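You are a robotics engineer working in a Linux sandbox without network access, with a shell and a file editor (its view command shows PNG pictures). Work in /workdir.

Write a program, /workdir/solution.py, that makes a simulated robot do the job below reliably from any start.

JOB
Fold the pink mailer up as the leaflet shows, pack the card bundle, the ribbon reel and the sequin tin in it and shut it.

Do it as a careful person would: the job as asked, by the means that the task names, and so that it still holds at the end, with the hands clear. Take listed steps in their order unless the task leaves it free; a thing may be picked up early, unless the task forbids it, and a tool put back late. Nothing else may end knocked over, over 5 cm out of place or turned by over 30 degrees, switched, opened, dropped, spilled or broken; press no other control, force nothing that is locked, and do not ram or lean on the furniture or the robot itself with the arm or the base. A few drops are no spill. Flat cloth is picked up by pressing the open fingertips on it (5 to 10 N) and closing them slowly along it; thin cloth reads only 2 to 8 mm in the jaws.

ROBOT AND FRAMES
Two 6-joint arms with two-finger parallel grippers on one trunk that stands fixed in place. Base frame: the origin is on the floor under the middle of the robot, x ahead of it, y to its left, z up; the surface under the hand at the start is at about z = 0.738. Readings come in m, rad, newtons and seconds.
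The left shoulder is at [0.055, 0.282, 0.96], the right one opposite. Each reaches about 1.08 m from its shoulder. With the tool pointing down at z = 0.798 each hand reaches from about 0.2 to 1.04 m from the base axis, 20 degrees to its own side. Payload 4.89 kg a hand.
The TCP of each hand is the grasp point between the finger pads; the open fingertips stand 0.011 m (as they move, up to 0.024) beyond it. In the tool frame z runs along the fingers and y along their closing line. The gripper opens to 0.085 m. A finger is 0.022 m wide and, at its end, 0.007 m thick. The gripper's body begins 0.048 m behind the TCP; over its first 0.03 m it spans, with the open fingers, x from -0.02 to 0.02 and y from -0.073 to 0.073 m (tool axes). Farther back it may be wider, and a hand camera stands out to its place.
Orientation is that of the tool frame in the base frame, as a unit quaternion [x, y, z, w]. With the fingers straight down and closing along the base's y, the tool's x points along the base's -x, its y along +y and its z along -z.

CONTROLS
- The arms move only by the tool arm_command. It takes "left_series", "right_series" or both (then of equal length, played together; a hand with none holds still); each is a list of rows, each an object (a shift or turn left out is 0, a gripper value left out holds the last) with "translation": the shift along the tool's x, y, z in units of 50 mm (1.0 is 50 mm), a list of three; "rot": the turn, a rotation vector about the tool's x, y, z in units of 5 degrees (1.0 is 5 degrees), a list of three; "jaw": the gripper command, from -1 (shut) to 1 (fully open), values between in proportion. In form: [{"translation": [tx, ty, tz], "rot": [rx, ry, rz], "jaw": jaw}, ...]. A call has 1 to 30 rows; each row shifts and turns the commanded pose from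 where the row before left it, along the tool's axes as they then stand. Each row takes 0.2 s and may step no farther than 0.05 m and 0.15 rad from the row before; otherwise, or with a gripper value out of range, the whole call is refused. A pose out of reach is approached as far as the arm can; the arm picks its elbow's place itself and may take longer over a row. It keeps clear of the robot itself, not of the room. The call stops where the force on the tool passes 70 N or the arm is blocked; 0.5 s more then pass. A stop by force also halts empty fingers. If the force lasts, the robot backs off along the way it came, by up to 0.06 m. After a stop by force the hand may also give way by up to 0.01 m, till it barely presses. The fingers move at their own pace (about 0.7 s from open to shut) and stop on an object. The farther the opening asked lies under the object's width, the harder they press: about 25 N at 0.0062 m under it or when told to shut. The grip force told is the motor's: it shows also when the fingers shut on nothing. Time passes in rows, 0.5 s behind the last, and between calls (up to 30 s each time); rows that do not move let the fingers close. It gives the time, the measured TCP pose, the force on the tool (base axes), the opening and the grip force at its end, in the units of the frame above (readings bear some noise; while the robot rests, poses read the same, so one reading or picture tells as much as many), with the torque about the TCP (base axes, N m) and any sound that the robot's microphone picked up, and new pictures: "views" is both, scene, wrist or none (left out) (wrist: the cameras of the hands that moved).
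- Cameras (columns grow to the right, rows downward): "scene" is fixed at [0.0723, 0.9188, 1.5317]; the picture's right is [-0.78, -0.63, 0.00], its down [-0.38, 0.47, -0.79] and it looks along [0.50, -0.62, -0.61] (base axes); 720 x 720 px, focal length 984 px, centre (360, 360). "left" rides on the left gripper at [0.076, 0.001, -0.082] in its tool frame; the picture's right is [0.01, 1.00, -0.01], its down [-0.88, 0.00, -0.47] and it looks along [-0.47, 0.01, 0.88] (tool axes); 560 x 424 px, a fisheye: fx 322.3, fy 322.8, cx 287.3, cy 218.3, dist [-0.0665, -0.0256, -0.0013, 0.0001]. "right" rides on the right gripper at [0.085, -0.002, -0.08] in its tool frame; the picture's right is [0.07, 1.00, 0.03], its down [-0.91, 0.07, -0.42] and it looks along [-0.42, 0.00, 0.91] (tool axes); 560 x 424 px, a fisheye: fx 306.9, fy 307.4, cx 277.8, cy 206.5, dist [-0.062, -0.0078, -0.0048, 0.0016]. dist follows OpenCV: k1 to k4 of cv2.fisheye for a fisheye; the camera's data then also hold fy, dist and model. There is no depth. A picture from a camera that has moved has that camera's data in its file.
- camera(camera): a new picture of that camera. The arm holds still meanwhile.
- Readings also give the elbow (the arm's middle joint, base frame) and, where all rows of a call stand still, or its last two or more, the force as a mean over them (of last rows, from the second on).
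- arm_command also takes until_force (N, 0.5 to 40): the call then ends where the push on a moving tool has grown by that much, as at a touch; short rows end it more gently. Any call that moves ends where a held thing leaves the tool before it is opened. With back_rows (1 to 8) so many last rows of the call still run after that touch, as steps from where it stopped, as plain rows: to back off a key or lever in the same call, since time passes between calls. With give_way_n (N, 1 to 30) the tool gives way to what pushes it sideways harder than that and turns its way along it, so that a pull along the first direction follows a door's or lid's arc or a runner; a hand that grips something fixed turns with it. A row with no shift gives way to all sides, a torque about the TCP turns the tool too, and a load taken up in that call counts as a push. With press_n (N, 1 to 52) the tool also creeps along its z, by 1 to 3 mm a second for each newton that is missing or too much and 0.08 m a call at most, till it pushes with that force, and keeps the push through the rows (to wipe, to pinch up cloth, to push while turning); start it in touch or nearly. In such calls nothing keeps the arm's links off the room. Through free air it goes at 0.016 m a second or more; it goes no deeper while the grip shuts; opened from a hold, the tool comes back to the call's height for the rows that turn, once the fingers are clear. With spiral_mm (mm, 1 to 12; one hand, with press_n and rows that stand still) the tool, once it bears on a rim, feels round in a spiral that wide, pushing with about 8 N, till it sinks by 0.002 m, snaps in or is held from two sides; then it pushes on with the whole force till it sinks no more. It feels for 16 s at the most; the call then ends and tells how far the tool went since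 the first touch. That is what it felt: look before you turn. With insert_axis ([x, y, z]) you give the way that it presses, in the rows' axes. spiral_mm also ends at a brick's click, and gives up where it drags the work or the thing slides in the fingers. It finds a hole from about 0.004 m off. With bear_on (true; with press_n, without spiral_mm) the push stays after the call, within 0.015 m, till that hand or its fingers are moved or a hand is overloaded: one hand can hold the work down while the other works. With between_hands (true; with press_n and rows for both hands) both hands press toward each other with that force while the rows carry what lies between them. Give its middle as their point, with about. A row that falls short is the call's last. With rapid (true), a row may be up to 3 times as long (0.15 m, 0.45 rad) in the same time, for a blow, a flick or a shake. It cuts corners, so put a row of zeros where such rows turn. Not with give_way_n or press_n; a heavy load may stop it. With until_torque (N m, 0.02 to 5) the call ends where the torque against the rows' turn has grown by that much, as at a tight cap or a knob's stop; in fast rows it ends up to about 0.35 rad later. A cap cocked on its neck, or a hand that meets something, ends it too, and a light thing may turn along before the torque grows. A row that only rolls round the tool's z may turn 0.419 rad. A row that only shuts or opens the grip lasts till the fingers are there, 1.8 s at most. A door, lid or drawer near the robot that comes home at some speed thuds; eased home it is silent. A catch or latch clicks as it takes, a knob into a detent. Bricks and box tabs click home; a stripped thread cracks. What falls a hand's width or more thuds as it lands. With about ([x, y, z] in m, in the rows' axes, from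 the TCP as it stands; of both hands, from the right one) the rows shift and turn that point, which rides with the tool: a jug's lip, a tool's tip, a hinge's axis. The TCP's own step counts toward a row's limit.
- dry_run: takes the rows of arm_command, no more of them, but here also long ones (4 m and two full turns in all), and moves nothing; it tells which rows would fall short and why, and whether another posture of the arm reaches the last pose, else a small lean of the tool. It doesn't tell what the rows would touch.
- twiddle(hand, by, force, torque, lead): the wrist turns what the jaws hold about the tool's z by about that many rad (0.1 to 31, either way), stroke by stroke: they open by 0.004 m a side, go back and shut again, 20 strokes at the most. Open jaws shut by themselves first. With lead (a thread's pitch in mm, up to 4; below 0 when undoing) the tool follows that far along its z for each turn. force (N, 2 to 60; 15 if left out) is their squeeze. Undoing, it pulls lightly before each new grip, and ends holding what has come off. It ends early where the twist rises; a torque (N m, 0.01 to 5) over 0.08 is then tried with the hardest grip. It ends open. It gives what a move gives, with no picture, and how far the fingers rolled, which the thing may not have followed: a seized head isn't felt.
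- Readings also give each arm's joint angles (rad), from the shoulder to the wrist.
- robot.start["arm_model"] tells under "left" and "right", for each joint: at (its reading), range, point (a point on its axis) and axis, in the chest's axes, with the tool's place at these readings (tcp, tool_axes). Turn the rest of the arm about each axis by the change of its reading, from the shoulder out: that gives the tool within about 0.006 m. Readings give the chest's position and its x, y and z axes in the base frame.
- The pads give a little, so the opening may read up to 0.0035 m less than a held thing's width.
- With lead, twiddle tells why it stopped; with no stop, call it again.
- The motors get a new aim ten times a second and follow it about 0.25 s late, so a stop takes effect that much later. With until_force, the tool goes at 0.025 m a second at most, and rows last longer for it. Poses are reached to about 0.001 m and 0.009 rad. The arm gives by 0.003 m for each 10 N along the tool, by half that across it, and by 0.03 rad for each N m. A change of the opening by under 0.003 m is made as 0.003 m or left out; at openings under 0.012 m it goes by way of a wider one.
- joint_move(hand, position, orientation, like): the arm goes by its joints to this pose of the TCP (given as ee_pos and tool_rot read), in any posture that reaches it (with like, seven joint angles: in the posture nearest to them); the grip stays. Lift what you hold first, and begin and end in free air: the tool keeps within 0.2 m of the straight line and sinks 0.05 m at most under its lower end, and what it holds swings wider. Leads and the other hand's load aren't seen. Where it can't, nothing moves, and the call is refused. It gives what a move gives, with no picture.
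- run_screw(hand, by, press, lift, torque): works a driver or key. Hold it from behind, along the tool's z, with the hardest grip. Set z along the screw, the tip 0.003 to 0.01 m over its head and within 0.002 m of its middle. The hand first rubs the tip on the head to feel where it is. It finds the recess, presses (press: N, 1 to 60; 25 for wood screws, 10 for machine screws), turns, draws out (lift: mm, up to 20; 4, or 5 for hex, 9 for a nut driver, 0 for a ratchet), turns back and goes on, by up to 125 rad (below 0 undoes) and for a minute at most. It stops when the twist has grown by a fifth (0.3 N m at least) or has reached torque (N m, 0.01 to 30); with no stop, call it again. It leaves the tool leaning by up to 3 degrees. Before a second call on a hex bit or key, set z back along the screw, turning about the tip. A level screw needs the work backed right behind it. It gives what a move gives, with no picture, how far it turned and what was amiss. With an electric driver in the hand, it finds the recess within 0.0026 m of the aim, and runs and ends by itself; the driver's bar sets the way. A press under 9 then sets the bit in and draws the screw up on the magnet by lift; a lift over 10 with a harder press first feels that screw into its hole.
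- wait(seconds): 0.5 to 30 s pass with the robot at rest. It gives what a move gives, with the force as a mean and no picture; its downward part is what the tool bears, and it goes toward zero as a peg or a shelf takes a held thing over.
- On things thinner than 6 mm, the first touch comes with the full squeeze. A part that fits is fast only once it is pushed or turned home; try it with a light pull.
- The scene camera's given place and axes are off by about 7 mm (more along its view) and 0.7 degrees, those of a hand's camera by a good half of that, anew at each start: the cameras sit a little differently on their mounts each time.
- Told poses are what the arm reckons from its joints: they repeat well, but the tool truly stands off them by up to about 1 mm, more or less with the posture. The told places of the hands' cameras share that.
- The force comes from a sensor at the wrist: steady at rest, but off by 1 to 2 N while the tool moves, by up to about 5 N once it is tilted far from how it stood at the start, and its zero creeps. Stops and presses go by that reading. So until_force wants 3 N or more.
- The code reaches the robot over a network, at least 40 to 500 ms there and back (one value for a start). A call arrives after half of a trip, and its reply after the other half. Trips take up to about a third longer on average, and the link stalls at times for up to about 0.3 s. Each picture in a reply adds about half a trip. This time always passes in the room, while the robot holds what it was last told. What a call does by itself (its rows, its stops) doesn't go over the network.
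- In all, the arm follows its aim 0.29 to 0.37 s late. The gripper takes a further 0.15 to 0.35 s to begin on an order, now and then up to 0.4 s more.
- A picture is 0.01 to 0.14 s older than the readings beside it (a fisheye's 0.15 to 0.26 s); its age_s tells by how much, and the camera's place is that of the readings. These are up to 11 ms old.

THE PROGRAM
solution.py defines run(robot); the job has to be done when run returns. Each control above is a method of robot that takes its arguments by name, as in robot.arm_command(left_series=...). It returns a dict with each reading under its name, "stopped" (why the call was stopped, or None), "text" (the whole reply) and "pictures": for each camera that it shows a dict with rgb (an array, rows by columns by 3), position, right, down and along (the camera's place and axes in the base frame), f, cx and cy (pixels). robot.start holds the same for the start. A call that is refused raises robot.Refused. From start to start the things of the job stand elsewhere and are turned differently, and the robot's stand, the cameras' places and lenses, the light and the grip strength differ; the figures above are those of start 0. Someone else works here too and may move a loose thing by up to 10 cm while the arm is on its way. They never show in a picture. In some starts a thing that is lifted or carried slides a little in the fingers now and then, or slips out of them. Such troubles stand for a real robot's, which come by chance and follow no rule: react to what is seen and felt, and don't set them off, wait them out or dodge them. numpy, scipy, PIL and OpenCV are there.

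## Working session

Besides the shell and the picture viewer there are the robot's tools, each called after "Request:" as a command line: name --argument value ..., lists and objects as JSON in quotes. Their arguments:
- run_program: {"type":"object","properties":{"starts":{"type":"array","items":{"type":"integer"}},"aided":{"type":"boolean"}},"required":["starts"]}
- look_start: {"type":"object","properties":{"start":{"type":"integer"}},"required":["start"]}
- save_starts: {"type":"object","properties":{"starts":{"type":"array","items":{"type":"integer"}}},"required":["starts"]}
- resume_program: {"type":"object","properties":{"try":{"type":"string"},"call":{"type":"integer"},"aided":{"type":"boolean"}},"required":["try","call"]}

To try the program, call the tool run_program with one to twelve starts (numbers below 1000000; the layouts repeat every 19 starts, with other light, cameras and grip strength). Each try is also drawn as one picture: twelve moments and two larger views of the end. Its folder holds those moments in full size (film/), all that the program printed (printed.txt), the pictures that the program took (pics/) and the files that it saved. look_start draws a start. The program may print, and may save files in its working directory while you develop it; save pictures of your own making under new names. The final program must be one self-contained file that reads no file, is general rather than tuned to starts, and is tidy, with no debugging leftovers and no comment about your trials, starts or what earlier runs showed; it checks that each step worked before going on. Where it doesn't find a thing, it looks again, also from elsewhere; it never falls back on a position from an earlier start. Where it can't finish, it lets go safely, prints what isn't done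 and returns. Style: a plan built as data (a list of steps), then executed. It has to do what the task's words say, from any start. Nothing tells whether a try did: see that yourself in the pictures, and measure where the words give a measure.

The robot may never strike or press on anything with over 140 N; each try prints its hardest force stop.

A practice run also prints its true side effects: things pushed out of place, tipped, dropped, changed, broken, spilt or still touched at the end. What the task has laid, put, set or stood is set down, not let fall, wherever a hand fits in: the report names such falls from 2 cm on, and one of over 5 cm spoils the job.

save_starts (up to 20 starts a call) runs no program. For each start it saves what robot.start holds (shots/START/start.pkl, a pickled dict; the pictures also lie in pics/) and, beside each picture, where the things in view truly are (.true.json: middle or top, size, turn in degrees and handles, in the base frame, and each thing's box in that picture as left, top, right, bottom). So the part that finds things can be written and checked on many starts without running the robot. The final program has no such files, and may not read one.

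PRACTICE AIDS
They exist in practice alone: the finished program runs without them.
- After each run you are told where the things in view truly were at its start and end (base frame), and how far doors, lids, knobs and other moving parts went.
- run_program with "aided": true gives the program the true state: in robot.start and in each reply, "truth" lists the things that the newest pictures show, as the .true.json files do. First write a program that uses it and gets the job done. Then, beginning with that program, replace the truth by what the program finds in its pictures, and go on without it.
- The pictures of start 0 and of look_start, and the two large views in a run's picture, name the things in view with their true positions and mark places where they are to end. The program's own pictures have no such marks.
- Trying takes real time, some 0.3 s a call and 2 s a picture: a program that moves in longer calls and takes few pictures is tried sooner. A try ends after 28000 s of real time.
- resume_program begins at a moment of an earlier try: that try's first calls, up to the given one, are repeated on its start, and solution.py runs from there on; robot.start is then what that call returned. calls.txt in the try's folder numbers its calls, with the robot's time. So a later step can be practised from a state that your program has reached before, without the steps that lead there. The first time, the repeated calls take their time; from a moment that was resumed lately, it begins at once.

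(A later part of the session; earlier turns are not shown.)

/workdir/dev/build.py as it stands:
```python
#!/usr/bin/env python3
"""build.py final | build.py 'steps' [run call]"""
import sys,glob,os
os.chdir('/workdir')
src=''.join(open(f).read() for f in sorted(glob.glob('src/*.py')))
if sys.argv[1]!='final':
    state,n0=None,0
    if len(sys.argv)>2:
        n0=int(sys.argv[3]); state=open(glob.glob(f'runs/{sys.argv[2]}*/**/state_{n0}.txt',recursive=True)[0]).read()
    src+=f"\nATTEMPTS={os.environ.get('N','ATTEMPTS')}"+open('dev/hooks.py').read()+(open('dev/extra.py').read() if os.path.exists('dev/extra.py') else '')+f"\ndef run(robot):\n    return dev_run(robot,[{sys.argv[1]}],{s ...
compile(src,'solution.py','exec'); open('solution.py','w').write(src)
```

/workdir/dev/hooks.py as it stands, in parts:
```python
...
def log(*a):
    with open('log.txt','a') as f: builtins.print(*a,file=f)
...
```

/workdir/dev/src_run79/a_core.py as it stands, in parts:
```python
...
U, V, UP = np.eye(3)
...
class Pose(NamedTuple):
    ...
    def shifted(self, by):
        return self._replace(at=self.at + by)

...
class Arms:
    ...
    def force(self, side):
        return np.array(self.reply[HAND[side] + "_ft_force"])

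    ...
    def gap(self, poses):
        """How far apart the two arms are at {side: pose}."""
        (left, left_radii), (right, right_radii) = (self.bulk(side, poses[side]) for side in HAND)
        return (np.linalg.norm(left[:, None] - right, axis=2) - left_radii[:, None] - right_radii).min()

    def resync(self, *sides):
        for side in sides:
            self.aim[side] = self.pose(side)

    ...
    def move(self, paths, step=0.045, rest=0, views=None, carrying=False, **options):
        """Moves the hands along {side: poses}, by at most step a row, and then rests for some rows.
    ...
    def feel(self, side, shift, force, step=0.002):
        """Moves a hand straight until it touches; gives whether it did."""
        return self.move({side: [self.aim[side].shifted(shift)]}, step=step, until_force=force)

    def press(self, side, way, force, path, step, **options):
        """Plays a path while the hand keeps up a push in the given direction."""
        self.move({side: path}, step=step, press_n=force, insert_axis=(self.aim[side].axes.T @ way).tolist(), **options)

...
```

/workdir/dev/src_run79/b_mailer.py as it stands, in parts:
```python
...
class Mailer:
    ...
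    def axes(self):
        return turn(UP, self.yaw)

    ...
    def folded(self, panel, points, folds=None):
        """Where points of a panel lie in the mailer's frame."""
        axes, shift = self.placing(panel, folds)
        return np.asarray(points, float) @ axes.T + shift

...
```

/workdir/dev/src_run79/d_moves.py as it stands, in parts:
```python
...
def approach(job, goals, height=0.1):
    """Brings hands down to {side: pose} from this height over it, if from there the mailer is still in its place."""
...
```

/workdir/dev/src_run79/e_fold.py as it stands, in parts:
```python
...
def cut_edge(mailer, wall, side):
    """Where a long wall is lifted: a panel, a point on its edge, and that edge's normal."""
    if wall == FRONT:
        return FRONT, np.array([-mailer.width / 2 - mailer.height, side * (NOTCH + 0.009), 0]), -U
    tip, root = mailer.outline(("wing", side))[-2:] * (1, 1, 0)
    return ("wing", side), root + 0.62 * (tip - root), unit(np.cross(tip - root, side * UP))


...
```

```bash
cd /workdir && cat src/d_moves.py src/h_plan.py
```

```text
# ------------------------------------------------------ looking and holding

@dataclass
class Job:
    """What the steps share."""
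    arms: Arms
    cameras: dict                                # {name: Camera}
    mailer: Optional[Mailer] = None
    gifts: dict = field(default_factory=dict)    # {name: Gift}
    packed: set = field(default_factory=set)     # the names of those in the mailer
    gift_side: int = RIGHT                       # of the mailer, as they first lie
    lost: bool = False                           # whether the last look failed to make out the mailer

    @property
    def near(self):
        """The side whose arm stands nearer to the mailer."""
        return min(HAND, key=lambda side: np.linalg.norm(self.arms.base[side] - self.mailer.origin))

    def views(self):
        """The pictures that came with the last reply."""
        return [View(picture, self.cameras[name]) for name, picture in sorted(self.arms.reply["pictures"].items())]


def view_pose(job, side, target, offset, camera_side):
    """A pose within reach that has the hand's camera at about this offset from a target, looking at it."""
    upright, home = tool_axes(camera_side), job.arms.homeward(side, target + offset)

    def looking(nearer):
        eye = target + offset + nearer * home
        axes = Rotation.align_vectors([target - eye], [upright @ (-0.36, 0, 1)])[0].as_matrix() @ upright
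        return [Pose(eye - axes @ CAMERA, axes, OPEN)]

    return job.arms.easiest(side, map(looking, sorted(np.arange(-0.2, 0.41, 0.04), key=abs)))[0]


def outward(job, side):
    """The level direction from the mailer to where this hand waits."""
    return toward(np.clip(job.mailer.yaw, 0, 30) + side * 97)


def standby(job, side):
    """Where a hand waits: to its own side of the mailer, with its camera on it."""
    out = outward(job, side)
    return view_pose(job, side, job.mailer.origin + UP * 0.05, 0.29 * (out + UP), out)


def room(job, side, poses):
    """How much a hand has to spare at these poses, of its reach and of its gap to the obstacles and the gifts."""
    balls, radii = job.arms.swept(side, poses)
    return min(job.arms.slack(side, poses), job.arms.clearance(side, poses),
               *((gift.distances(balls) - radii).min() for gift in job.gifts.values()))


def approach(job, goals, height=0.1):
    """Brings hands down to {side: pose} from this height over it, if from there the mailer is still in its place."""
    job.arms.travel({side: [job.arms.within_reach(side, pose.shifted(UP * height))] for side, pose in goals.items()},
                    rest=1, views="both")
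    if has_moved(job.mailer, job.views()):
        raise Failed("the mailer has been moved")
    if job.arms.travel({side: [pose] for side, pose in goals.items()}, until_force=15):
        raise Failed("a hand came down on something")


def withdraw(job):
    """Draws both hands back along their fingers and on to standby, where they take pictures."""
    arms, level = job.arms, job.mailer.origin[2] + job.mailer.top + 0.025
    for hindered in range(3):
        clear = {side: aim.backed(np.clip(level - arms.tip(side)[2], 0, 0.1)).shifted(UP * 0.03 * hindered)
                 for side, aim in arms.aim.items()}
        with suppress(Failed):
            return arms.travel({side: [arms.within_reach(side, clear[side]), standby(job, side)] for side in HAND},
                               rest=2, views="both")
    raise Failed("the hands cannot get clear")


def let_go(job):
    """Sets a held gift down, opens the hands that hold something, and eases both off what they touch."""
    arms = job.arms
    arms.resync(*HAND)
    for side in filter(arms.gripping, HAND):
        with suppress(Failed):
            if arms.opening(side) > 0.035 and all(map(job.mailer.rolled, HAND)):
                arms.feel(side, UP * (job.mailer.origin[2] - arms.tip(side)[2]), 4, step=0.005)
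            arms.set_jaws(side, min(OPEN, arms.opening(side) + 0.02))
    with suppress(Failed):
        arms.travel({side: [aim.backed(0.03)] for side, aim in arms.aim.items()}, step=0.01)


def pinch(job, side, pose, what):
    """Shuts a hand at this pose on one layer of card."""
    job.arms.move({side: [pose.opened(0)]}, rest=5)
    if not 0.0005 < job.arms.opening(side) < 0.006:
        raise Failed(f"{what} is not in the jaws")


def survey_poses(job, side):
    """Views of the blank from near and far, with the camera on different sides of the hand."""
    mailer, out = job.mailer, outward(job, side)
    ahead, middle = np.cross(out, side * UP), mailer.world(U * 0.06)
    return [view_pose(job, side, middle, 0.2 * out - 0.1 * ahead + 0.44 * UP, -ahead - out),
            view_pose(job, side, mailer.origin + 0.07 * out, 0.11 * out - 0.06 * ahead + 0.23 * UP, 0.3 * out - ahead),
            view_pose(job, side, mailer.world(U * 0.17), 0.16 * out - 0.1 * ahead + 0.26 * UP, out - ahead),
            standby(job, side)]


def lookouts(job, views, spot):
    """Gives these views, and then others from high over the table, first as far ahead as a spot on it."""
    yield views
    for farther, aside in ((0, 0.2), (-0.17, 0.16), (0.2, 0.16), (0, 0.28)):
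        ahead = np.clip(spot[0] + farther, 0.4, 0.95)
        poses = {side: view_pose(job, side, np.array([ahead, side * aside, spot[2]]), 0.46 * UP - 0.07 * U, -U) for side in HAND}
        job.arms.travel({side: [job.arms.within_reach(side, aim.shifted(UP * max(0, spot[2] + 0.3 - aim.at[2]))), poses[side]]
                         for side, aim in job.arms.aim.items()}, rest=2, views="both")
        yield job.views()


def find_mailer(job, model):
    """Looks all over the table for a mailer that is folded about as this model is."""
    for views in lookouts(job, job.views(), model.origin):
        found = search(model, views)
        if overlap(found, views) > 1500:
            return found
    raise Failed("the mailer is not to be seen")


def find_gifts(job, views):
    """Looks all over the table for the gifts that are still to be packed. The next one must be found anew."""
    names = [name for name in GIFTS if name not in job.packed]
    table, found = job.mailer.origin[2], {}
    ahead = job.gifts[names[0]].top[0] if job.gifts else job.mailer.origin[0]
    for views in lookouts(job, views, (ahead, 0, table)):
        found.update(spot_gifts([name for name in names if name not in found], views, (0.65, 0, table + TRAY + GIFT_HEIGHT), 0.48))
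        if names[0] in found and len({**job.gifts, **found}) == len(GIFTS):
            return job.gifts.update(found)
    raise Failed(f"the {next(name for name in names if name not in found)} is not to be seen")


def find_obstacles(job):
    """Looks down on both sides of the mailer, from the corners of a small square, for what is in the arms' way."""
    arms, origin, views = job.arms, job.mailer.origin, []
    poses = {side: view_pose(job, side, origin + (0.12, side * 0.44, 0), 0.6 * UP, side * V) for side in HAND}
    for back, inward in product((0, 0.04), repeat=2):
        arms.travel({side: [pose.shifted(-back * U - inward * side * V)] for side, pose in poses.items()}, rest=2, views="wrist")
        views.append(job.views())
    arms.obstacles = np.vstack([tall_points(of_hand, origin[2]) for of_hand in zip(*views)])


def survey(job):
    """Finds the blank and what stands near it, measures it and the cameras' mounts from all round, and finds the gifts."""
    job.mailer = find_mailer(job, job.mailer or Mailer(np.array([0.6, 0, TABLE]), 0, *USUAL_MAILER))
    views = job.views()[:2]
    find_obstacles(job)
    for number, poses in enumerate(zip(*(survey_poses(job, side) for side in HAND))):
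        job.arms.travel({side: [pose] for side, pose in zip(HAND, poses)}, rest=2, views="wrist" if number < 3 else "both")
        views += job.views()
    mailer, agreeing = fit_mailer(job.mailer, views, (0.025, 0.012, 0.005, 0.003), survey=True)
    if agreeing < 1400:
        for camera in job.cameras.values():
            camera.mount[:] = 0
        raise Failed("the views of the blank do not agree")
    job.mailer = mailer
    find_gifts(job, views)
    job.gift_side = LEFT if job.gifts[BUNDLE].top[1] > mailer.origin[1] else RIGHT


def review(job, worked=()):
    """Takes the hands away and measures where the mailer is now and how its panels stand."""
    job.lost = True
    for _ in range(3):
        withdraw(job)
        found = measure(job.mailer, job.views(), worked)
        job.mailer = found or find_mailer(job, job.mailer)
        if found:
            job.lost = False
            return
    raise Failed("the mailer does not look as it should")


# ---------------------------------------------------------------- the plan

class Step(NamedTuple):
    what: str
    act: Callable
    args: tuple = ()
    folds: dict = {}    # {panel: (the angle at which it should rest afterward, the least that will do)}


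def ears(side):
    return {(kind, side): (88, 70) for kind in ("back ear", "front ear")}


PLAN = [
    Step("find and measure the blank and the gifts", survey),
    Step("lay the blank where its back wall is in reach", place_blank),
    Step("raise the back wall", raise_back_wall, (), {BACK: (75, 55)}),
    Step("slide the mailer to where its other walls are in reach", place_for_walls),
    Step("raise the front wall", raise_front_wall, (), {FRONT: (72, 55)}),
    Step("fold the left ears in", fold_ears, (LEFT,), ears(LEFT)),
    Step("fold the right ears in", fold_ears, (RIGHT,), ears(RIGHT)),
    Step("raise the left side wall", raise_side_wall, (LEFT,), {("outer", LEFT): (52, 38)}),
    Step("raise the right side wall", raise_side_wall, (RIGHT,), {("outer", RIGHT): (52, 38)}),
    Step("roll the right side wall over", roll_side_wall, (RIGHT,), {("outer", RIGHT): (90, 70)}),
    Step("roll the left side wall over", roll_side_wall, (LEFT,), {("outer", LEFT): (90, 70)}),
    Step("slide the mailer to where its lid is in reach", place_for_lid),
    Step("pack the card bundle", pack, (BUNDLE,)),
    Step("pack the ribbon reel", pack, (REEL,)),
    Step("pack the sequin tin", pack, (TIN,)),
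    Step("fold the lid's left wing", fold_wing, (LEFT,), {("wing", LEFT): (95, 85)}),
    Step("fold the lid's right wing", fold_wing, (RIGHT,), {("wing", RIGHT): (95, 85)}),
    Step("fold the tuck flap", fold_tuck, (), {TUCK: (50, 33)}),
    Step("shut the lid", shut_lid, (), {LID: (91, 88), TUCK: (90, 60)}),
]
ATTEMPTS = 4


def attempt(job, step):
    """Does a step once, and looks at what came of it. A mailer that cannot be made out is not touched."""
    if job.lost and step.act is not survey:
        review(job, list(step.folds))
    try:
        step.act(job, *step.args)
        job.mailer.folds.update({panel: usual for panel, (usual, _) in step.folds.items()})
    except Failed:
        let_go(job)
        raise
    finally:
        if job.mailer:
            review(job, list(step.folds))
    for panel, (_, least) in step.folds.items():
        if job.mailer.folds[panel] < least:
            raise Failed(f"the {panel[0]} panel stands at only {job.mailer.folds[panel]:.0f} degrees")


def carry_out(job, step):
    """Gives whether a step got done."""
    for _ in range(ATTEMPTS):
        try:
            attempt(job, step)
            return True
        except Failed as trouble:
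            print(f"Could not {step.what}: {trouble}")
    return False


def run(robot):
    job = Job(Arms(robot), {name: Camera(picture) for name, picture in robot.start["pictures"].items()})
    for number, step in enumerate(PLAN):
        if not carry_out(job, step):
            print("Not done: " + "; ".join(step.what for step in PLAN[number:]) + ".")
            return
    print("The mailer is folded, packed and shut.")
```

```bash
cd /workdir && cat > dev/extra.py <<'EOF'

def prise_up(job, side, wall, holding, last, squeeze):
    arms, mailer = job.arms, job.mailer
    panel, edge, normal = cut_edge(mailer, wall, side)
    outward, clear = mailer.axes @ normal, max(0, mailer.folded(panel, edge)[2] - 0.025)
    first = np.degrees(np.arcsin(clear / (abs(edge[0]) - mailer.width / 2)))
    angles = first + np.linspace(0, 1, 22) ** 2 * (last - first)
    path = [holding(mailer, side, angle) for angle in angles]
    foot, offset = path[0].shifted(outward * 0.007), -outward * 0.006
    approach(job, {side: foot.shifted(UP * 0.006)}, 0.04)
    if not clear:
        foot = arms.aim[side] if arms.feel(side, -UP * 0.01, 3) else foot
        arms.press(side, -outward, squeeze, [foot.shifted(-UP * 0.001)], 0.003, rest=10)
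        offset = foot.at - path[0].at
    log('dims', mailer.length, mailer.width, mailer.height, mailer.yaw)
    for a, pose in zip(angles[1:], path[1:]):
        log(f'  angle {a:.1f} gap {arms.gap({side: pose.shifted(offset), -side: arms.pose(-side)})*1000:.0f}', np.round(mailer.axes.T@arms.force(-side)))
        arms.move({side: [pose.shifted(offset)]}, step=0.02)
    arms.resync(side)
EOF
N=1 python3 dev/build.py '*P(4,5)' 079_start206 41; sed -n 48,52p runs/079_start206/calls.txt | cut -c1-400
```

```text
48 198.8 s arm_command
49 201.9 s arm_command
50 204.3 s arm_command
51 204.5 s camera
52 204.8 s camera
```

Request:
resume_program --try "079_start206" --call 41 --aided true

```text
start 206: the program ran to its end; ended at 240 s after 33 calls; force stops 0; side effects: none; picture: runs/080_start206/film.png
truly, at the start (base frame, m): pink mailer middle [0.507, 0.2, 0.746], turned -71.0 degrees; card bundle middle [0.655, -0.055, 0.759], turned 82.0 degrees; pink mailer inside top [0.511, 0.201, 0.747], turned -71.0 degrees; ribbon reel middle [0.72, -0.134, 0.76], turned 19.0 degrees; sequin tin middle [0.779, -0.162, 0.759], turned -41.0 degrees; pink mailer left back ear middle [0.556, 0.341, 0.746], turned to 0.0 degrees (shut 90.0, open 0.0); pink mailer back wall middle [0.596, 0.23, 0.746], turned to -0.0 degrees (shut 90.0, open 0.0); pink mailer left outer wall middle [0.465, 0.322, 0.746], turned to -0.0 degrees (shut 90.0, open 0.0); pink mailer left wall top middle [0.453, 0.358, 0.746], turned to 0.0 degrees (shut 90.0, open 0.0); pink mailer left lid wing middle [0.647, 0.363, 0.746], turned to 0.0 degrees (shut 90.0, open 0.0); pink mailer lid middle [0.682, 0.259, 0.746], turned to -0.0 degrees (shut 90.0, open 0.0); pink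 mailer left inner wall middle [0.441, 0.393, 0.746], turned to 0.0 degrees (shut 90.0, open 0.0); pink mailer left front ear middle [0.383, 0.282, 0.746], turned to -0.0 degrees (shut 90.0, open 0.0); pink mailer front wall middle [0.42, 0.17, 0.746], turned to 0.0 degrees (shut 90.0, open 0.0); gift board middle [0.705, -0.113, 0.748], turned 41.0 degrees; pink mailer right back ear middle [0.632, 0.117, 0.746], turned to 0.0 degrees (shut 90.0, open 0.0)
truly, at the end (base frame, m): pink mailer middle [0.615, 0.308, 0.746], turned -76.0 degrees; card bundle middle [0.655, -0.055, 0.759], turned 82.0 degrees; pink mailer inside top [0.619, 0.309, 0.747], turned -76.0 degrees; ribbon reel middle [0.72, -0.134, 0.76], turned 19.0 degrees; sequin tin middle [0.779, -0.162, 0.759], turned -41.0 degrees; pink mailer left lid wing middle [0.694, 0.44, 0.862], turned to 0.0 degrees (shut 90.0, open 0.0); pink mailer right lid wing middle [0.746, 0.227, 0.862], turned to 0.1 degrees (shut 90.0, open 0.0); pink mailer tuck flap middle [0.753, 0.342, 0.942], turned to -0.0 degrees (shut 90.0, open 0.0); pink mailer left front ear middle [0.52, 0.406, 0.777], turned to 0.0 degrees (shut 90.0, open 0.0); pink mailer lid middle [0.72, 0.334, 0.862], turned to -0.4 degrees (shut 90.0, open 0.0); pink mailer left back ear middle [0.656, 0.44, 0.776], turned to -0.4 degrees (shut 90.0, open 0.0); pink mailer right front ear middle [0.576, 0.176, 0.777], turned to 0.4 degrees (shut 90.0, open 0.0); pink mailer left wall top middle [0.575, 0.47, 0.746], turned to 0.1 degrees (shut 90.0, open 0.0); pink mailer left inner wall middle [0.566, 0.506, 0.746], turned to -0.0 degrees (shut 90.0, open 0.0); pink mailer left outer wall middle [0.584, 0.434, 0.746], turned to 0.0 degrees (shut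 90.0, open 0.0); pink mailer right back ear middle [0.713, 0.21, 0.776], turned to -0.4 degrees (shut 90.0, open 0.0)
truly, parts that move: pink mailer left back ear turns from 90 (shut) to 0 (open) degrees: 0 at the start, -0.4 to 0 on the way, -0.4 at the end; pink mailer back wall turns from 90 (shut) to 0 (open) degrees: -0 at the start, -0 to 134.4 on the way, 67.2 at the end; pink mailer left outer wall turns from 90 (shut) to 0 (open) degrees: -0 at the start, -0 to -0 on the way, 0 at the end; pink mailer left wall top turns from 90 (shut) to 0 (open) degrees: 0 at the start, 0 to 0.1 on the way, 0.1 at the end; pink mailer left lid wing turns from 90 (shut) to 0 (open) degrees: 0 at the start, 0 to 0 on the way, 0 at the end; pink mailer lid turns from 90 (shut) to 0 (open) degrees: -0 at the start, -0.8 to 9 on the way, -0.4 at the end; pink mailer left inner wall turns from 90 (shut) to 0 (open) degrees: 0 at the start, 0 to 0 on the way, -0 at the end; pink mailer left front ear turns from 90 (shut) to 0 (open) degrees: -0 at the start, -0 to -0 on the way, 0 at the end
```

```bash
cd /workdir && cut -c1-200 runs/080_start206/log.txt
```

```text
== raise_front_wall t=177 call=41 B=67 |box(-1,-0,1) y0 t0 
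42 approach:2 l; 
43 approach:6 l; 
44 raise_front_:5 l F(-10,-2,37) e(-0,0,-6); 
45 raise_front_:5 l F(-1,-2,42) e(3,1,-0); 
46 approach:2 [l F(-1,-2,42)] r; 
47 approach:6 r; 
48 prise_up:10 r F(1,-1,3) e(0,0,3);  touch
49 prise_up:11 r F(-11,-2,6) e(7,-0,1); 
dims 0.19074408015173772 0.11717475292042535 0.06874053706170954 12.943331455362754
  angle 0.2 gap 79 [-0. -2. 41.]
50 prise_up:16 r F(-10,-1,3) e(7,-0,-0); 
  angle 0.6 gap 79 [-1. -2. 42.]
51 prise_up:16 r F(-8,-1,2) e(7,-0,-1); 
  angle 1.4 gap 80 [-0. -1. 42.]
52 prise_up:16 r F(-10,0,0) e(8,-0,-1); 
  angle 2.5 gap 82 [-0. -2. 42.]
53 prise_up:16 r F(-10,-0,0) e(7,0,-2); 
  angle 4.0 gap 86 [-0. -2. 41.]
54 prise_up:16 r F(-9,1,-0) e(7,0,-1); F=2
  angle 5.7 gap 92 [-1. -2. 42.]
55 prise_up:16 r F(-14,-1,1) e(6,0,-2); 
  angle 7.8 gap 93 [ 0. -2. 41.]
56 prise_up:16 r F(-13,-0,0) e(6,-0,-3); F=4
  angle 10.2 gap 94 [ 1. -1. 41.]
57 prise_up:16 r F(-13,-3,-0) e(6,-0,-3); F=7
  angle 12.9 gap 94 [ 1. -1. 41.]
58 prise_up:16 r F(-14,-2,-0) e(6,-0,-3); F=9
  angle 15.9 gap 94 [ 1. -1. 41.]
59 prise_up:16 r F(-15,-2,-0) e(6,-0,-3); F=12
  angle 19.2 gap 95 [ 1. -1. 41.]
60 prise_up:16 r F(-13,-1,-0) e(6,-0,-3); F=16
  angle 22.9 gap 98 [ 1. -2. 41.]
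61 prise_up:16 [l F(2,-1,40)] r F(-15,-2,1) e(6,-0,-2); F=20
  angle 26.8 gap 101 [ 2. -1. 40.]
62 prise_up:16 r F(-14,-2,2) e(6,-1,-1); F=24
  angle 31.1 gap 102 [ 2. -1. 41.]
63 prise_up:16 r F(-15,-3,4) e(6,-1,1); F=30
  angle 35.7 gap 102 [ 2. -1. 40.]
64 prise_up:16 r F(-13,-3,6) e(7,-0,1); F=35
  angle 40.6 gap 102 [ 2. -1. 40.]
65 prise_up:16 r F(-5,-0,1) e(9,-1,-1); F=43
  angle 45.9 gap 101 [ 2. -1. 41.]
66 prise_up:16 r F(-4,0,1) e(10,-0,-1); F=49
  angle 51.4 gap 98 [ 1. -1. 41.]
67 prise_up:16 r F(-2,2,-0) e(10,0,-1); F=54
  angle 57.3 gap 95 [ 1. -1. 42.]
68 prise_up:16 r F(-3,2,0) e(10,-0,-1); F=60
  angle 63.5 gap 92 [ 2. -1. 42.]
69 prise_up:16 r F(-2,2,0) e(10,0,-1); F=66
  angle 70.0 gap 90 [ 2. -1. 42.]
70 prise_up:16 r F(-3,2,0) e(10,1,-2); F=72
71 raise_front_:8 [l F(6,-2,40)] r F(-14,-1,6) e(-3,-0,3); F=122 |box(1,-1,1) y0 t0
72 raise_front_:9 l F(6,-3,40) e(2,0,0); r F(-13,-1,6) e(-3,-1,3); 
73 raise_front_:10 r e(2,-1,1); 
74 withdraw:7 l e(2,-2,-15) o85.1; r o85.1; F=72 |box(-1,3,1) y1 t0
  seen 340 front wall=73/72
== end DONE t=239 real=70 call=74 F=72 B=67 |box(-1,-0,1) y0 t0 
```

```bash
cd /workdir && rm dev/extra.py && cat src/b_mailer.py src/c_vision.py
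```

```text
# ------------------------------------------------------------------ mailer

@dataclass
class Mailer:
    """The mailer as rigid panels on hinges. A point is named by where it lies in the flat blank."""
    origin: np.ndarray      # on the table, under the middle of the floor
    yaw: float
    length: float           # of the floor, along V
    width: float            # of the floor, along U
    height: float
    folds: dict = field(default_factory=dict)    # {panel: angle of its crease}

    @property
    def axes(self):
        return turn(UP, self.yaw)

    @property
    def ear_line(self):
        return self.length / 2 - 0.0032

    @property
    def ear_length(self):
        return 0.462 * self.width

    @property
    def roll_line(self):
        return self.length / 2 + self.height - 0.0005

    @property
    def side_end(self):
        return self.roll_line + RIM + self.height - 0.0015

    @property
    def lid_line(self):
        return self.width / 2 + self.height - 0.0005

    @property
    def tuck_line(self):
        return self.lid_line + self.width - 0.003

    @property
    def tuck_length(self):
        return self.height - 0.006

    @property
    def wing_line(self):
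        return self.length / 2 - 0.0108

    @property
    def wing_depth(self):
        return self.height - 0.01

    @property
    def top(self):
        """The height of the highest corner."""
        return max(self.folded(panel, self.outline(panel))[:, 2].max() for panel in PANELS)

    def rolled(self, side):
        return self.folds.get(("rim", side)) == 90

    def springy(self, panel):
        """Whether a panel has been bent and is not locked by a rolled side wall."""
        if panel in (FRONT, BACK):
            return panel in self.folds and not any(map(self.rolled, HAND))
        return BACK in self.folds if panel == LID else panel in self.folds and not self.rolled(panel[1])

    def hinge(self, panel):
        """A panel's parent, a point of its crease and the way it runs from there. A panel is (kind, side)."""
        kind, side = panel
        return {
            "front": (None, -self.width / 2 * U, -U),
            "back": (None, self.width / 2 * U, U),
            "lid": (BACK, self.lid_line * U, U),
            "tuck": (LID, self.tuck_line * U, U),
            "wing": (LID, side * self.wing_line * V, side * V),
            "front ear": (FRONT, side * self.ear_line * V, side * V),
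            "back ear": (BACK, side * self.ear_line * V, side * V),
            "outer": (None, side * self.length / 2 * V, side * V),
            "rim": (("outer", side), side * self.roll_line * V, side * V),
            "inner": (("rim", side), side * (self.roll_line + RIM) * V, side * V),
        }[kind]

    def outline(self, panel):
        """The corners of a panel, or for None of the floor, in the flat blank."""
        kind, side = panel or ("floor", 0)
        wall, height, width, ear, wing = self.width / 2, self.height, self.width, self.ear_length, self.wing_depth
        quarter = np.radians([0, 22, 45, 68, 90])
        ear_shape = [(wall + 0.002, 0), (wall + 0.003, ear), (wall + height - 0.018, ear),
                     (wall + height - 0.0045, 0.55 * ear), (wall + height - 0.002, 0)]
        wing_shape = [(0.001, 0), (0.09 * width, 0.41 * wing), (0.24 * width, 0.74 * wing), (0.44 * width, wing),
                      (0.75 * width, wing), (width - 0.009, 0)]
        tuck_shape = [(0, 0), *zip(self.tuck_length - 0.014 * (1 - np.sin(quarter)), 0.014 * (np.cos(quarter) - 1))]
        half = np.array({
            "floor": [(-wall, self.length / 2), (wall, self.length / 2)],
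            "front": [(-wall, self.ear_line), (-wall - height, self.ear_line)],
            "back": [(wall, self.ear_line), (self.lid_line, self.ear_line)],
            "lid": [(self.lid_line, self.wing_line), (self.tuck_line, self.wing_line)],
            "tuck": np.add(tuck_shape, (self.tuck_line, self.wing_line - 0.005)),
            "wing": np.add(wing_shape, (self.lid_line, self.wing_line)),
            "front ear": np.add(ear_shape, (0, self.ear_line)) * (-1, 1),
            "back ear": np.add(ear_shape, (0, self.ear_line)),
            "outer": [(wall + 0.001, self.length / 2), (wall + 0.001, self.roll_line)],
            "rim": [(wall - 0.001, self.roll_line), (wall - 0.001, self.roll_line + RIM)],
            "inner": [(wall - 0.003, self.roll_line + RIM), (wall - 0.0057, self.side_end)],
        }[kind])
        if not side:
            half = np.vstack([half, half[::-1] * (1, -1)])
        elif kind in ("outer", "rim", "inner"):
            half = np.vstack([half, half[::-1] * (-1, 1)])
        return np.column_stack([half * (1, side or 1), np.full(len(half), BOARD / 2)])

    def placing(self, panel, folds=None):
        """The turn and shift that take a panel from the flat blank to where these folds put it."""
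        folds = {**self.folds, **(folds or {})}
        axes, shift = np.eye(3), np.zeros(3)
        while panel is not None:
            parent, point, outward = self.hinge(panel)
            if folds.get(panel):
                pivot = point + UP * BOARD / 2
                fold = turn(np.cross(outward, UP), folds[panel])
                axes, shift = fold @ axes, fold @ (shift - pivot) + pivot
            panel = parent
        return axes, shift

    def folded(self, panel, points, folds=None):
        """Where points of a panel lie in the mailer's frame."""
        axes, shift = self.placing(panel, folds)
        return np.asarray(points, float) @ axes.T + shift

    def world(self, points):
        return self.origin + np.asarray(points, float) @ self.axes.T

    def local(self, points):
        return (np.asarray(points, float) - self.origin) @ self.axes

    def distances(self, points):
        """About how far these points of the base frame are from the card."""
        each = []
        for panel in PANELS:
            (axes, shift), corners = self.placing(panel), self.outline(panel)
            flat = (self.local(points) - shift) @ axes
            each.append(np.linalg.norm(flat - np.clip(flat, corners.min(axis=0), corners.max(axis=0)), axis=-1))
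        return np.min(each, axis=0)

    def pose(self, point, axes, opening=0.0):
        """As tip_pose, for a point and axes in the mailer's frame."""
        return tip_pose(self.world(point), self.axes @ axes, opening)


USUAL_MAILER = 0.196, 0.121, 0.07
FRONT, BACK, LID, TUCK = ("front", 0), ("back", 0), ("lid", 0), ("tuck", 0)
PANELS = [None, FRONT, BACK, LID, TUCK] + [
    (kind, side) for kind in ("wing", "front ear", "back ear", "outer", "rim", "inner") for side in HAND]


@dataclass
class Gift:
    """A thing to pack: a flat block or a flat disc."""
    name: str
    top: np.ndarray         # the middle of its upper face
    length: float
    width: float
    yaw: Optional[float]    # of its length; None for a disc

    def distances(self, points):
        """How far these points of the base frame are from it."""
        offsets = (points - self.top) @ turn(UP, self.yaw or 0)
        if self.yaw is None:
            beyond = [np.hypot(offsets[:, 0], offsets[:, 1]) - self.width / 2]
        else:
            beyond = [abs(offsets[:, 0]) - self.length / 2, abs(offsets[:, 1]) - self.width / 2]
        return np.linalg.norm(np.maximum([*beyond, offsets[:, 2]], 0), axis=0)


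GIFTS = BUNDLE, REEL, TIN = "card bundle", "ribbon reel", "sequin tin"
GIFT_HEIGHT = 0.017


# ------------------------------------------------------------------ vision

BLACK = 0.3     # the robot's fingers are darker than this share of the table's light
COARSE = 3      # the rough search looks at every third pixel


class Camera:
    """What is learnt about a camera: the table's tint in its pictures, and how it sits off its told place."""

    def __init__(self, picture):
        self.mount = np.zeros(6)    # a shift and a turn in the camera's axes
        log = np.log(smoothed(picture) + 8).reshape(-1, 3)
        tints = (log - log[:, 1:2])[log[:, 1] > np.percentile(log[:, 1], 60)]
        self.white = np.median(tints, axis=0)
        for _ in range(3):
            off = abs(tints - self.white).max(axis=1)
            self.white = np.median(tints[off <= np.median(off)], axis=0)


def smoothed(picture):
    return cv2.GaussianBlur(np.asarray(picture["rgb"], np.float32), (0, 0), 0.7)


class View:
    """A picture, with maps of its colours. Red and blue are told against green."""

    def __init__(self, picture, camera):
        self.picture, self.mount, rgb = picture, camera.mount, smoothed(picture)
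        self.light = rgb.max(axis=2) / np.percentile(rgb.max(axis=2), 85)
        red, self.green, blue = np.moveaxis(np.log(rgb + 8) - camera.white, 2, 0)
        self.red, self.blue = red - self.green, blue - self.green
        self.pink = self.red + self.blue
        washed_out = (rgb[..., 0] > 245) & (rgb[..., 1] < 230) & (self.red > 0.04)
        card = ((self.red > 0.13) | washed_out) & (self.blue > -0.13) & (self.blue < 0.12 + 0.4 * self.red) & (self.light > 0.15)
        self.votes = np.where(card, 1.0, -1.0 * (self.light > BLACK))[::COARSE, ::COARSE].copy()

    @property
    def placing(self):
        told = np.column_stack([self.picture[name] for name in ("right", "down", "along")])
        return self.picture["position"] + told @ self.mount[:3], told @ Rotation.from_rotvec(self.mount[3:]).as_matrix()

    def pixels(self, points):
        lens, (eye, axes) = self.picture, self.placing
        rays = (points - eye) @ axes
        across = np.hypot(rays[..., 0], rays[..., 1]) + 1e-9
        angle = np.minimum(np.arctan2(across, rays[..., 2]), 1.3)
        if lens.get("model") == "fisheye":
            radius = angle * np.polyval([*lens["dist"][::-1], 1], angle ** 2)
        else:
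            radius = np.tan(angle)
        focal = lens["f"], lens.get("fy", lens["f"])
        return (radius / across)[..., None] * rays[..., :2] * focal + (lens["cx"], lens["cy"])

    @staticmethod
    def sample(image, pixels):
        return ndimage.map_coordinates(image, [pixels[..., 1], pixels[..., 0]], order=1)


def rims(mailer):
    """Points round each panel, in the mailer's frame."""
    outlines = [mailer.folded(panel, mailer.outline(panel)) for panel in PANELS]
    return [np.linspace(corners, np.roll(corners, -1, axis=0), 3, endpoint=False, axis=1).reshape(-1, 3)
            for corners in outlines]


def covered_votes(mailer, views, outlines=None):
    """The votes of the pixels where the mailer would show."""
    outlines, votes = outlines or rims(mailer), [[]]
    points, ends = mailer.world(np.vstack(outlines)), np.cumsum([0] + [len(outline) for outline in outlines])
    for view in views:
        pixels, covered = (view.pixels(points) * 16 / COARSE).astype(np.int32), np.zeros(view.votes.shape, np.uint8)
        for first, last in zip(ends, ends[1:]):
            cv2.fillPoly(covered, [pixels[first:last]], 1, shift=4)
        votes.append(view.votes[covered.view(bool)])
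    return np.concatenate(votes)


def overlap(mailer, views, outlines=None):
    """By how much the pink pixels outnumber the others where the mailer would show."""
    return covered_votes(mailer, views, outlines).sum()


def purity(mailer, views):
    """The share of pink pixels where the mailer would show."""
    votes = covered_votes(mailer, views)
    return (votes > 0).sum() / (1 + np.count_nonzero(votes))


def moved(mailer, x=0.0, y=0.0, yaw=0.0, folds=()):
    """The mailer shifted and turned by so much, with these (panel, angle) added to its folds."""
    folds = {panel: float(np.clip(mailer.folds.get(panel, 0) + by, -10, 125)) for panel, by in folds}
    return replace(mailer, origin=mailer.origin + (x, y, 0), yaw=mailer.yaw + yaw, folds={**mailer.folds, **folds})


def settle(mailer, views, loose=()):
    """Shifts the mailer and turns its loose panels in ever smaller strides while that covers more pink."""
    best = overlap(mailer, views)
    for stride in (28, 16, 8, 4, 2):
        changes = [change for by in (stride, -stride) for change in (
            {"x": by * 0.002}, {"y": by * 0.002}, {"yaw": by}, *({"folds": [(panel, 2 * by)]} for panel in loose),
            *({"folds": [(panel, 2 * by), (mailer.hinge(panel)[0], -by)]}
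              for panel in loose if mailer.hinge(panel)[0] in loose))]
        improved = True
        while improved:
            score, number = max((overlap(moved(mailer, **change), views), number) for number, change in enumerate(changes))
            improved = score > best + 0.003 * abs(best)
            if improved:
                best, mailer = score, moved(mailer, **changes[number])
    return mailer


def search(mailer, views):
    """Looks for the mailer, folded as it is, all over the table in front of the robot."""
    outlines = rims(mailer)
    yaws = mailer.yaw + np.arange(-60, 61, 30) if mailer.folds else np.arange(-180, 180, 30)
    places = [replace(mailer, origin=np.array([x, y, mailer.origin[2]]), yaw=yaw)
              for x, y, yaw in product(np.arange(0.3, 0.95, 0.07), np.arange(-0.56, 0.57, 0.07), yaws)]
    places.sort(key=lambda place: -covered_votes(place, views, outlines).clip(-0.4).sum())
    return max((settle(place, views) for place in places[:12]), key=lambda place: overlap(place, views, outlines))


def has_moved(mailer, views):
    """Whether the views show the mailer clearly off its place."""
    found = settle(mailer, views)
    return np.linalg.norm(found.origin - mailer.origin) > 0.015 and overlap(mailer, views) < 0.8 * overlap(found, views)


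def card_depths(mailer, eye, points, without=False):
    """Where each ray from the eye first meets the mailer, without one panel, as a share of the way to its point."""
    eye, rays = mailer.local(eye), mailer.local(points) - mailer.local(eye)
    nearest = np.full(len(rays), np.inf)
    for panel in set(PANELS) - {without}:
        axes, shift = mailer.placing(panel)
        start, ways, corners = (eye - shift) @ axes, rays @ axes, mailer.outline(panel)
        depth = (BOARD / 2 - start[2]) / (ways[:, 2] + 1e-12)
        hits = start + depth[:, None] * ways
        sides = np.cross(np.roll(corners, -1, axis=0) - corners, hits[:, None] - corners)[..., 2]
        met = ((sides > 0).all(axis=1) | (sides < 0).all(axis=1)) & (depth > 0) & (depth < nearest)
        nearest[met] = depth[met]
    return nearest


def edge_points(mailer, marks):
    """Places marks, each (panel's number, edge's number, share of that edge, face), in the base frame.

    Gives the points and the directions of their edges.
    """
    points, ways = np.zeros((2, len(marks), 3))
    for number in np.unique(marks[:, 0]).astype(int):
        rows = marks[:, 0] == number
        corners, edges = mailer.outline(PANELS[number]), marks[rows, 1].astype(int)
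        axes, shift = mailer.placing(PANELS[number])
        along = corners[edges] - corners[edges - 1]
        flat = corners[edges - 1] + marks[rows, 2:3] * along + marks[rows, 3:] * UP * BOARD / 2
        points[rows], ways[rows] = flat @ axes.T + shift, along @ axes.T
    return mailer.world(points), ways @ mailer.axes.T


def silhouette(mailer, eye):
    """Marks on those edges that the eye sees against the room, and for each the way off the card."""
    marks = []
    for number, panel in enumerate(PANELS):
        (axes, shift), corners = mailer.placing(panel), mailer.outline(panel)
        face = np.sign((mailer.local(eye) - shift) @ axes[:, 2]) / 2
        for edge, span in enumerate(np.linalg.norm(corners - np.roll(corners, 1, axis=0), axis=1)):
            count = int(span / 0.007)
            marks += [(number, edge, (index + 0.5) / count, face) for index in range(count)]
    marks = np.array(marks)
    points, ways = edge_points(mailer, marks)
    off = np.cross(ways, points - eye)
    off /= np.linalg.norm(off, axis=1, keepdims=True)
    card = np.array([card_depths(mailer, eye, points + by * off) < np.inf for by in (-0.009, -0.003, 0.003, 0.009)])
    sense = (card[0] & card[1] & ~card[2] & ~card[3]).astype(int) - (~card[0] & ~card[1] & card[2] & card[3])
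    return marks[sense != 0], (off * sense[:, None])[sense != 0]


def find_drops(view, image, points, off, reach, darkest):
    """Looks, so far to both sides of an outline, for where an image falls off, away from what is darker than darkest.

    Gives which points found an edge, its pixels, and the directions of the search.
    """
    pixels = view.pixels(points)
    normals = view.pixels(points + 0.001 * off) - pixels
    scale = np.linalg.norm(normals, axis=1, keepdims=True) + 1e-9
    normals, limits = normals / scale, np.clip(scale * reach * 1000, 3, 60)
    steps = np.arange(-limits.max() - 4, limits.max() + 4, 0.5)
    lines = pixels[:, None] + steps[:, None] * normals[:, None]
    drop = -8 * ndimage.gaussian_filter1d(view.sample(image, lines), 2.5, axis=1, order=1)
    drop *= ndimage.minimum_filter1d(view.sample(view.light, lines) > darkest, 15, axis=1) * (abs(steps) <= limits)
    best = np.argmax(drop * (1 - 0.3 * abs(steps) / limits), axis=1)
    peak = np.maximum(drop, 0) ** 4 * (abs(steps - steps[best, None]) < 2.2)
    found = drop[np.arange(len(best)), best] > 0.1
    shifts = peak[found] @ steps / peak[found].sum(axis=1)
    return found, pixels[found] + shifts[:, None] * normals[found], normals[found]


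def match_edges(mailer, view, reach):
    """As find_drops, for where the pink ends round the mailer. The points are told by their marks."""
    marks, off = silhouette(mailer, view.placing[0])
    found, pixels, normals = find_drops(view, view.pink, edge_points(mailer, marks)[0], off, reach, BLACK)
    return marks[found], pixels, normals


def softened(misses):
    """Misses for a least-squares fit, with the large ones counting less."""
    return np.sign(misses) * np.sqrt(np.log1p(misses ** 2))


def fit_mailer(mailer, views, reaches, loose=(), survey=False):
    """Moves the mailer, and turns its loose panels, until its silhouette matches the views.

    A survey also finds its sizes, the table's height and the cameras' mounts.
    Gives the mailer and the number of marks that agree.
    """
    mounts = list({id(view.mount): view.mount for view in views}.values()) if survey else []
    guess = np.concatenate([mailer.origin[:2], [mailer.yaw], [mailer.folds.get(panel, 0) for panel in loose]])
    spread = np.array([0.03, 0.03, 10] + [8] * len(loose))
    if survey:
        guess = np.concatenate([guess, [mailer.origin[2], mailer.length, mailer.width, mailer.height], *mounts])
        spread = np.concatenate([spread, [0.01] * 4, ([0.003] * 3 + [0.007] * 3) * len(mounts)])

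    def built(changes):
        (x, y, yaw), angles, rest = np.split(guess + changes * spread, [3, 3 + len(loose)])
        trial = replace(mailer, origin=np.array([x, y, mailer.origin[2]]), yaw=yaw,
                        folds={**mailer.folds, **dict(zip(loose, angles))})
        if survey:
            trial.origin[2], trial.length, trial.width, trial.height = rest[:4]
            for mount, values in zip(mounts, rest[4:].reshape(-1, 6)):
                mount[:] = values
        return trial

    def misses(changes, matches):
        marks, pixels, normals = map(np.concatenate, zip(*matches))
        points = np.split(edge_points(built(changes), marks)[0], np.cumsum([len(match[0]) for match in matches]))
        seen = np.concatenate([view.pixels(its_points) for view, its_points in zip(views, points)])
        return ((seen - pixels) * normals).sum(axis=1)

    def costs(changes, matches, blur):
        return np.concatenate([softened(misses(changes, matches) / blur), changes])

    changes = np.zeros(len(guess))
    for reach in reaches:
        matches = [match_edges(built(changes), view, reach) for view in views]
        changes = least_squares(costs, changes, args=(matches, 200 * reach), max_nfev=12).x
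    agreeing = int((abs(misses(changes, matches)) < 1.5).sum())
    return built(changes), agreeing


def scan_fold(mailer, views, panel):
    """The angle at which the cut edges of a panel lie on the strongest edges in the views, also against other card."""
    corners, angles, strengths = mailer.outline(panel), np.arange(-9, 121, 1.5), []
    marks = np.array([(PANELS.index(panel), edge, share, 0) for edge in range(1, len(corners))
                      for share in np.arange(0.1, 1, 0.005 / np.linalg.norm(corners[edge] - corners[edge - 1]))])
    points, ways = np.concatenate([edge_points(replace(mailer, folds={**mailer.folds, panel: angle}), marks)
                                   for angle in angles], axis=1)
    for view in views:
        eye, pixels = view.placing[0], view.pixels(points)
        along = view.pixels(points + 0.01 * ways) - pixels
        across = along[:, ::-1] * (1, -1) / np.linalg.norm(along, axis=1, keepdims=True)
        lines = pixels + np.arange(-2, 3)[:, None, None] * across
        shown = (view.sample(view.light, lines).max(axis=0) > BLACK) & (card_depths(mailer, eye, points, panel) > 0.99)
        strengths.append(np.where(shown, np.minimum(np.ptp(view.sample(view.green, lines), axis=0), 0.3), 0.1))
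    return angles[np.reshape(strengths, (len(views), len(angles), -1)).sum(axis=(0, 2)).argmax()]


def likely_bends(mailer, views, side):
    """The mailer in those shapes of a side wall that cover the most pink, for when that wall has failed to lock."""
    shapes = [replace(mailer, folds={**mailer.folds, ("outer", side): angle, ("rim", side): bend / 2, ("inner", side): bend / 2})
              for angle, bend in product(range(20, 91, 10), range(0, 161, 20))]
    return sorted(shapes, key=lambda shape: overlap(shape, views))[-4:]


def measure(mailer, views, worked=()):
    """The mailer as the views show it, or None. The worked panels may stand far from where they are expected."""
    flaps = [panel for panel in PANELS if panel and panel[0] in ("front ear", "back ear", "wing")]
    walls = [panel for panel in PANELS if panel not in flaps and (panel in worked or mailer.springy(panel))]
    guesses = [mailer, settle(mailer, views, [panel for panel in worked if panel in walls])]
    guesses += [replace(mailer, folds={**mailer.folds, **dict.fromkeys(worked, 0)})] if worked else []
    for side in HAND:
        guesses += likely_bends(guesses[1], views, side) if mailer.springy(("rim", side)) else []
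    fits = [fit_mailer(guess, views, (0.015, 0.007, 0.003), walls) for guess in guesses]
    mailer, agreeing = max(fits, key=lambda fit: fit[1] * purity(fit[0], views[:2]) ** 2 + 10 * (fit is fits[0]))
    for panel in worked:
        if panel in flaps or panel == LID and mailer.folds[LID] > 80:
            mailer.folds[panel] = scan_fold(mailer, views, panel)
    return mailer if agreeing > (250 if any(purity(mailer, [view]) > 0.8 for view in views) else 350) else None
```

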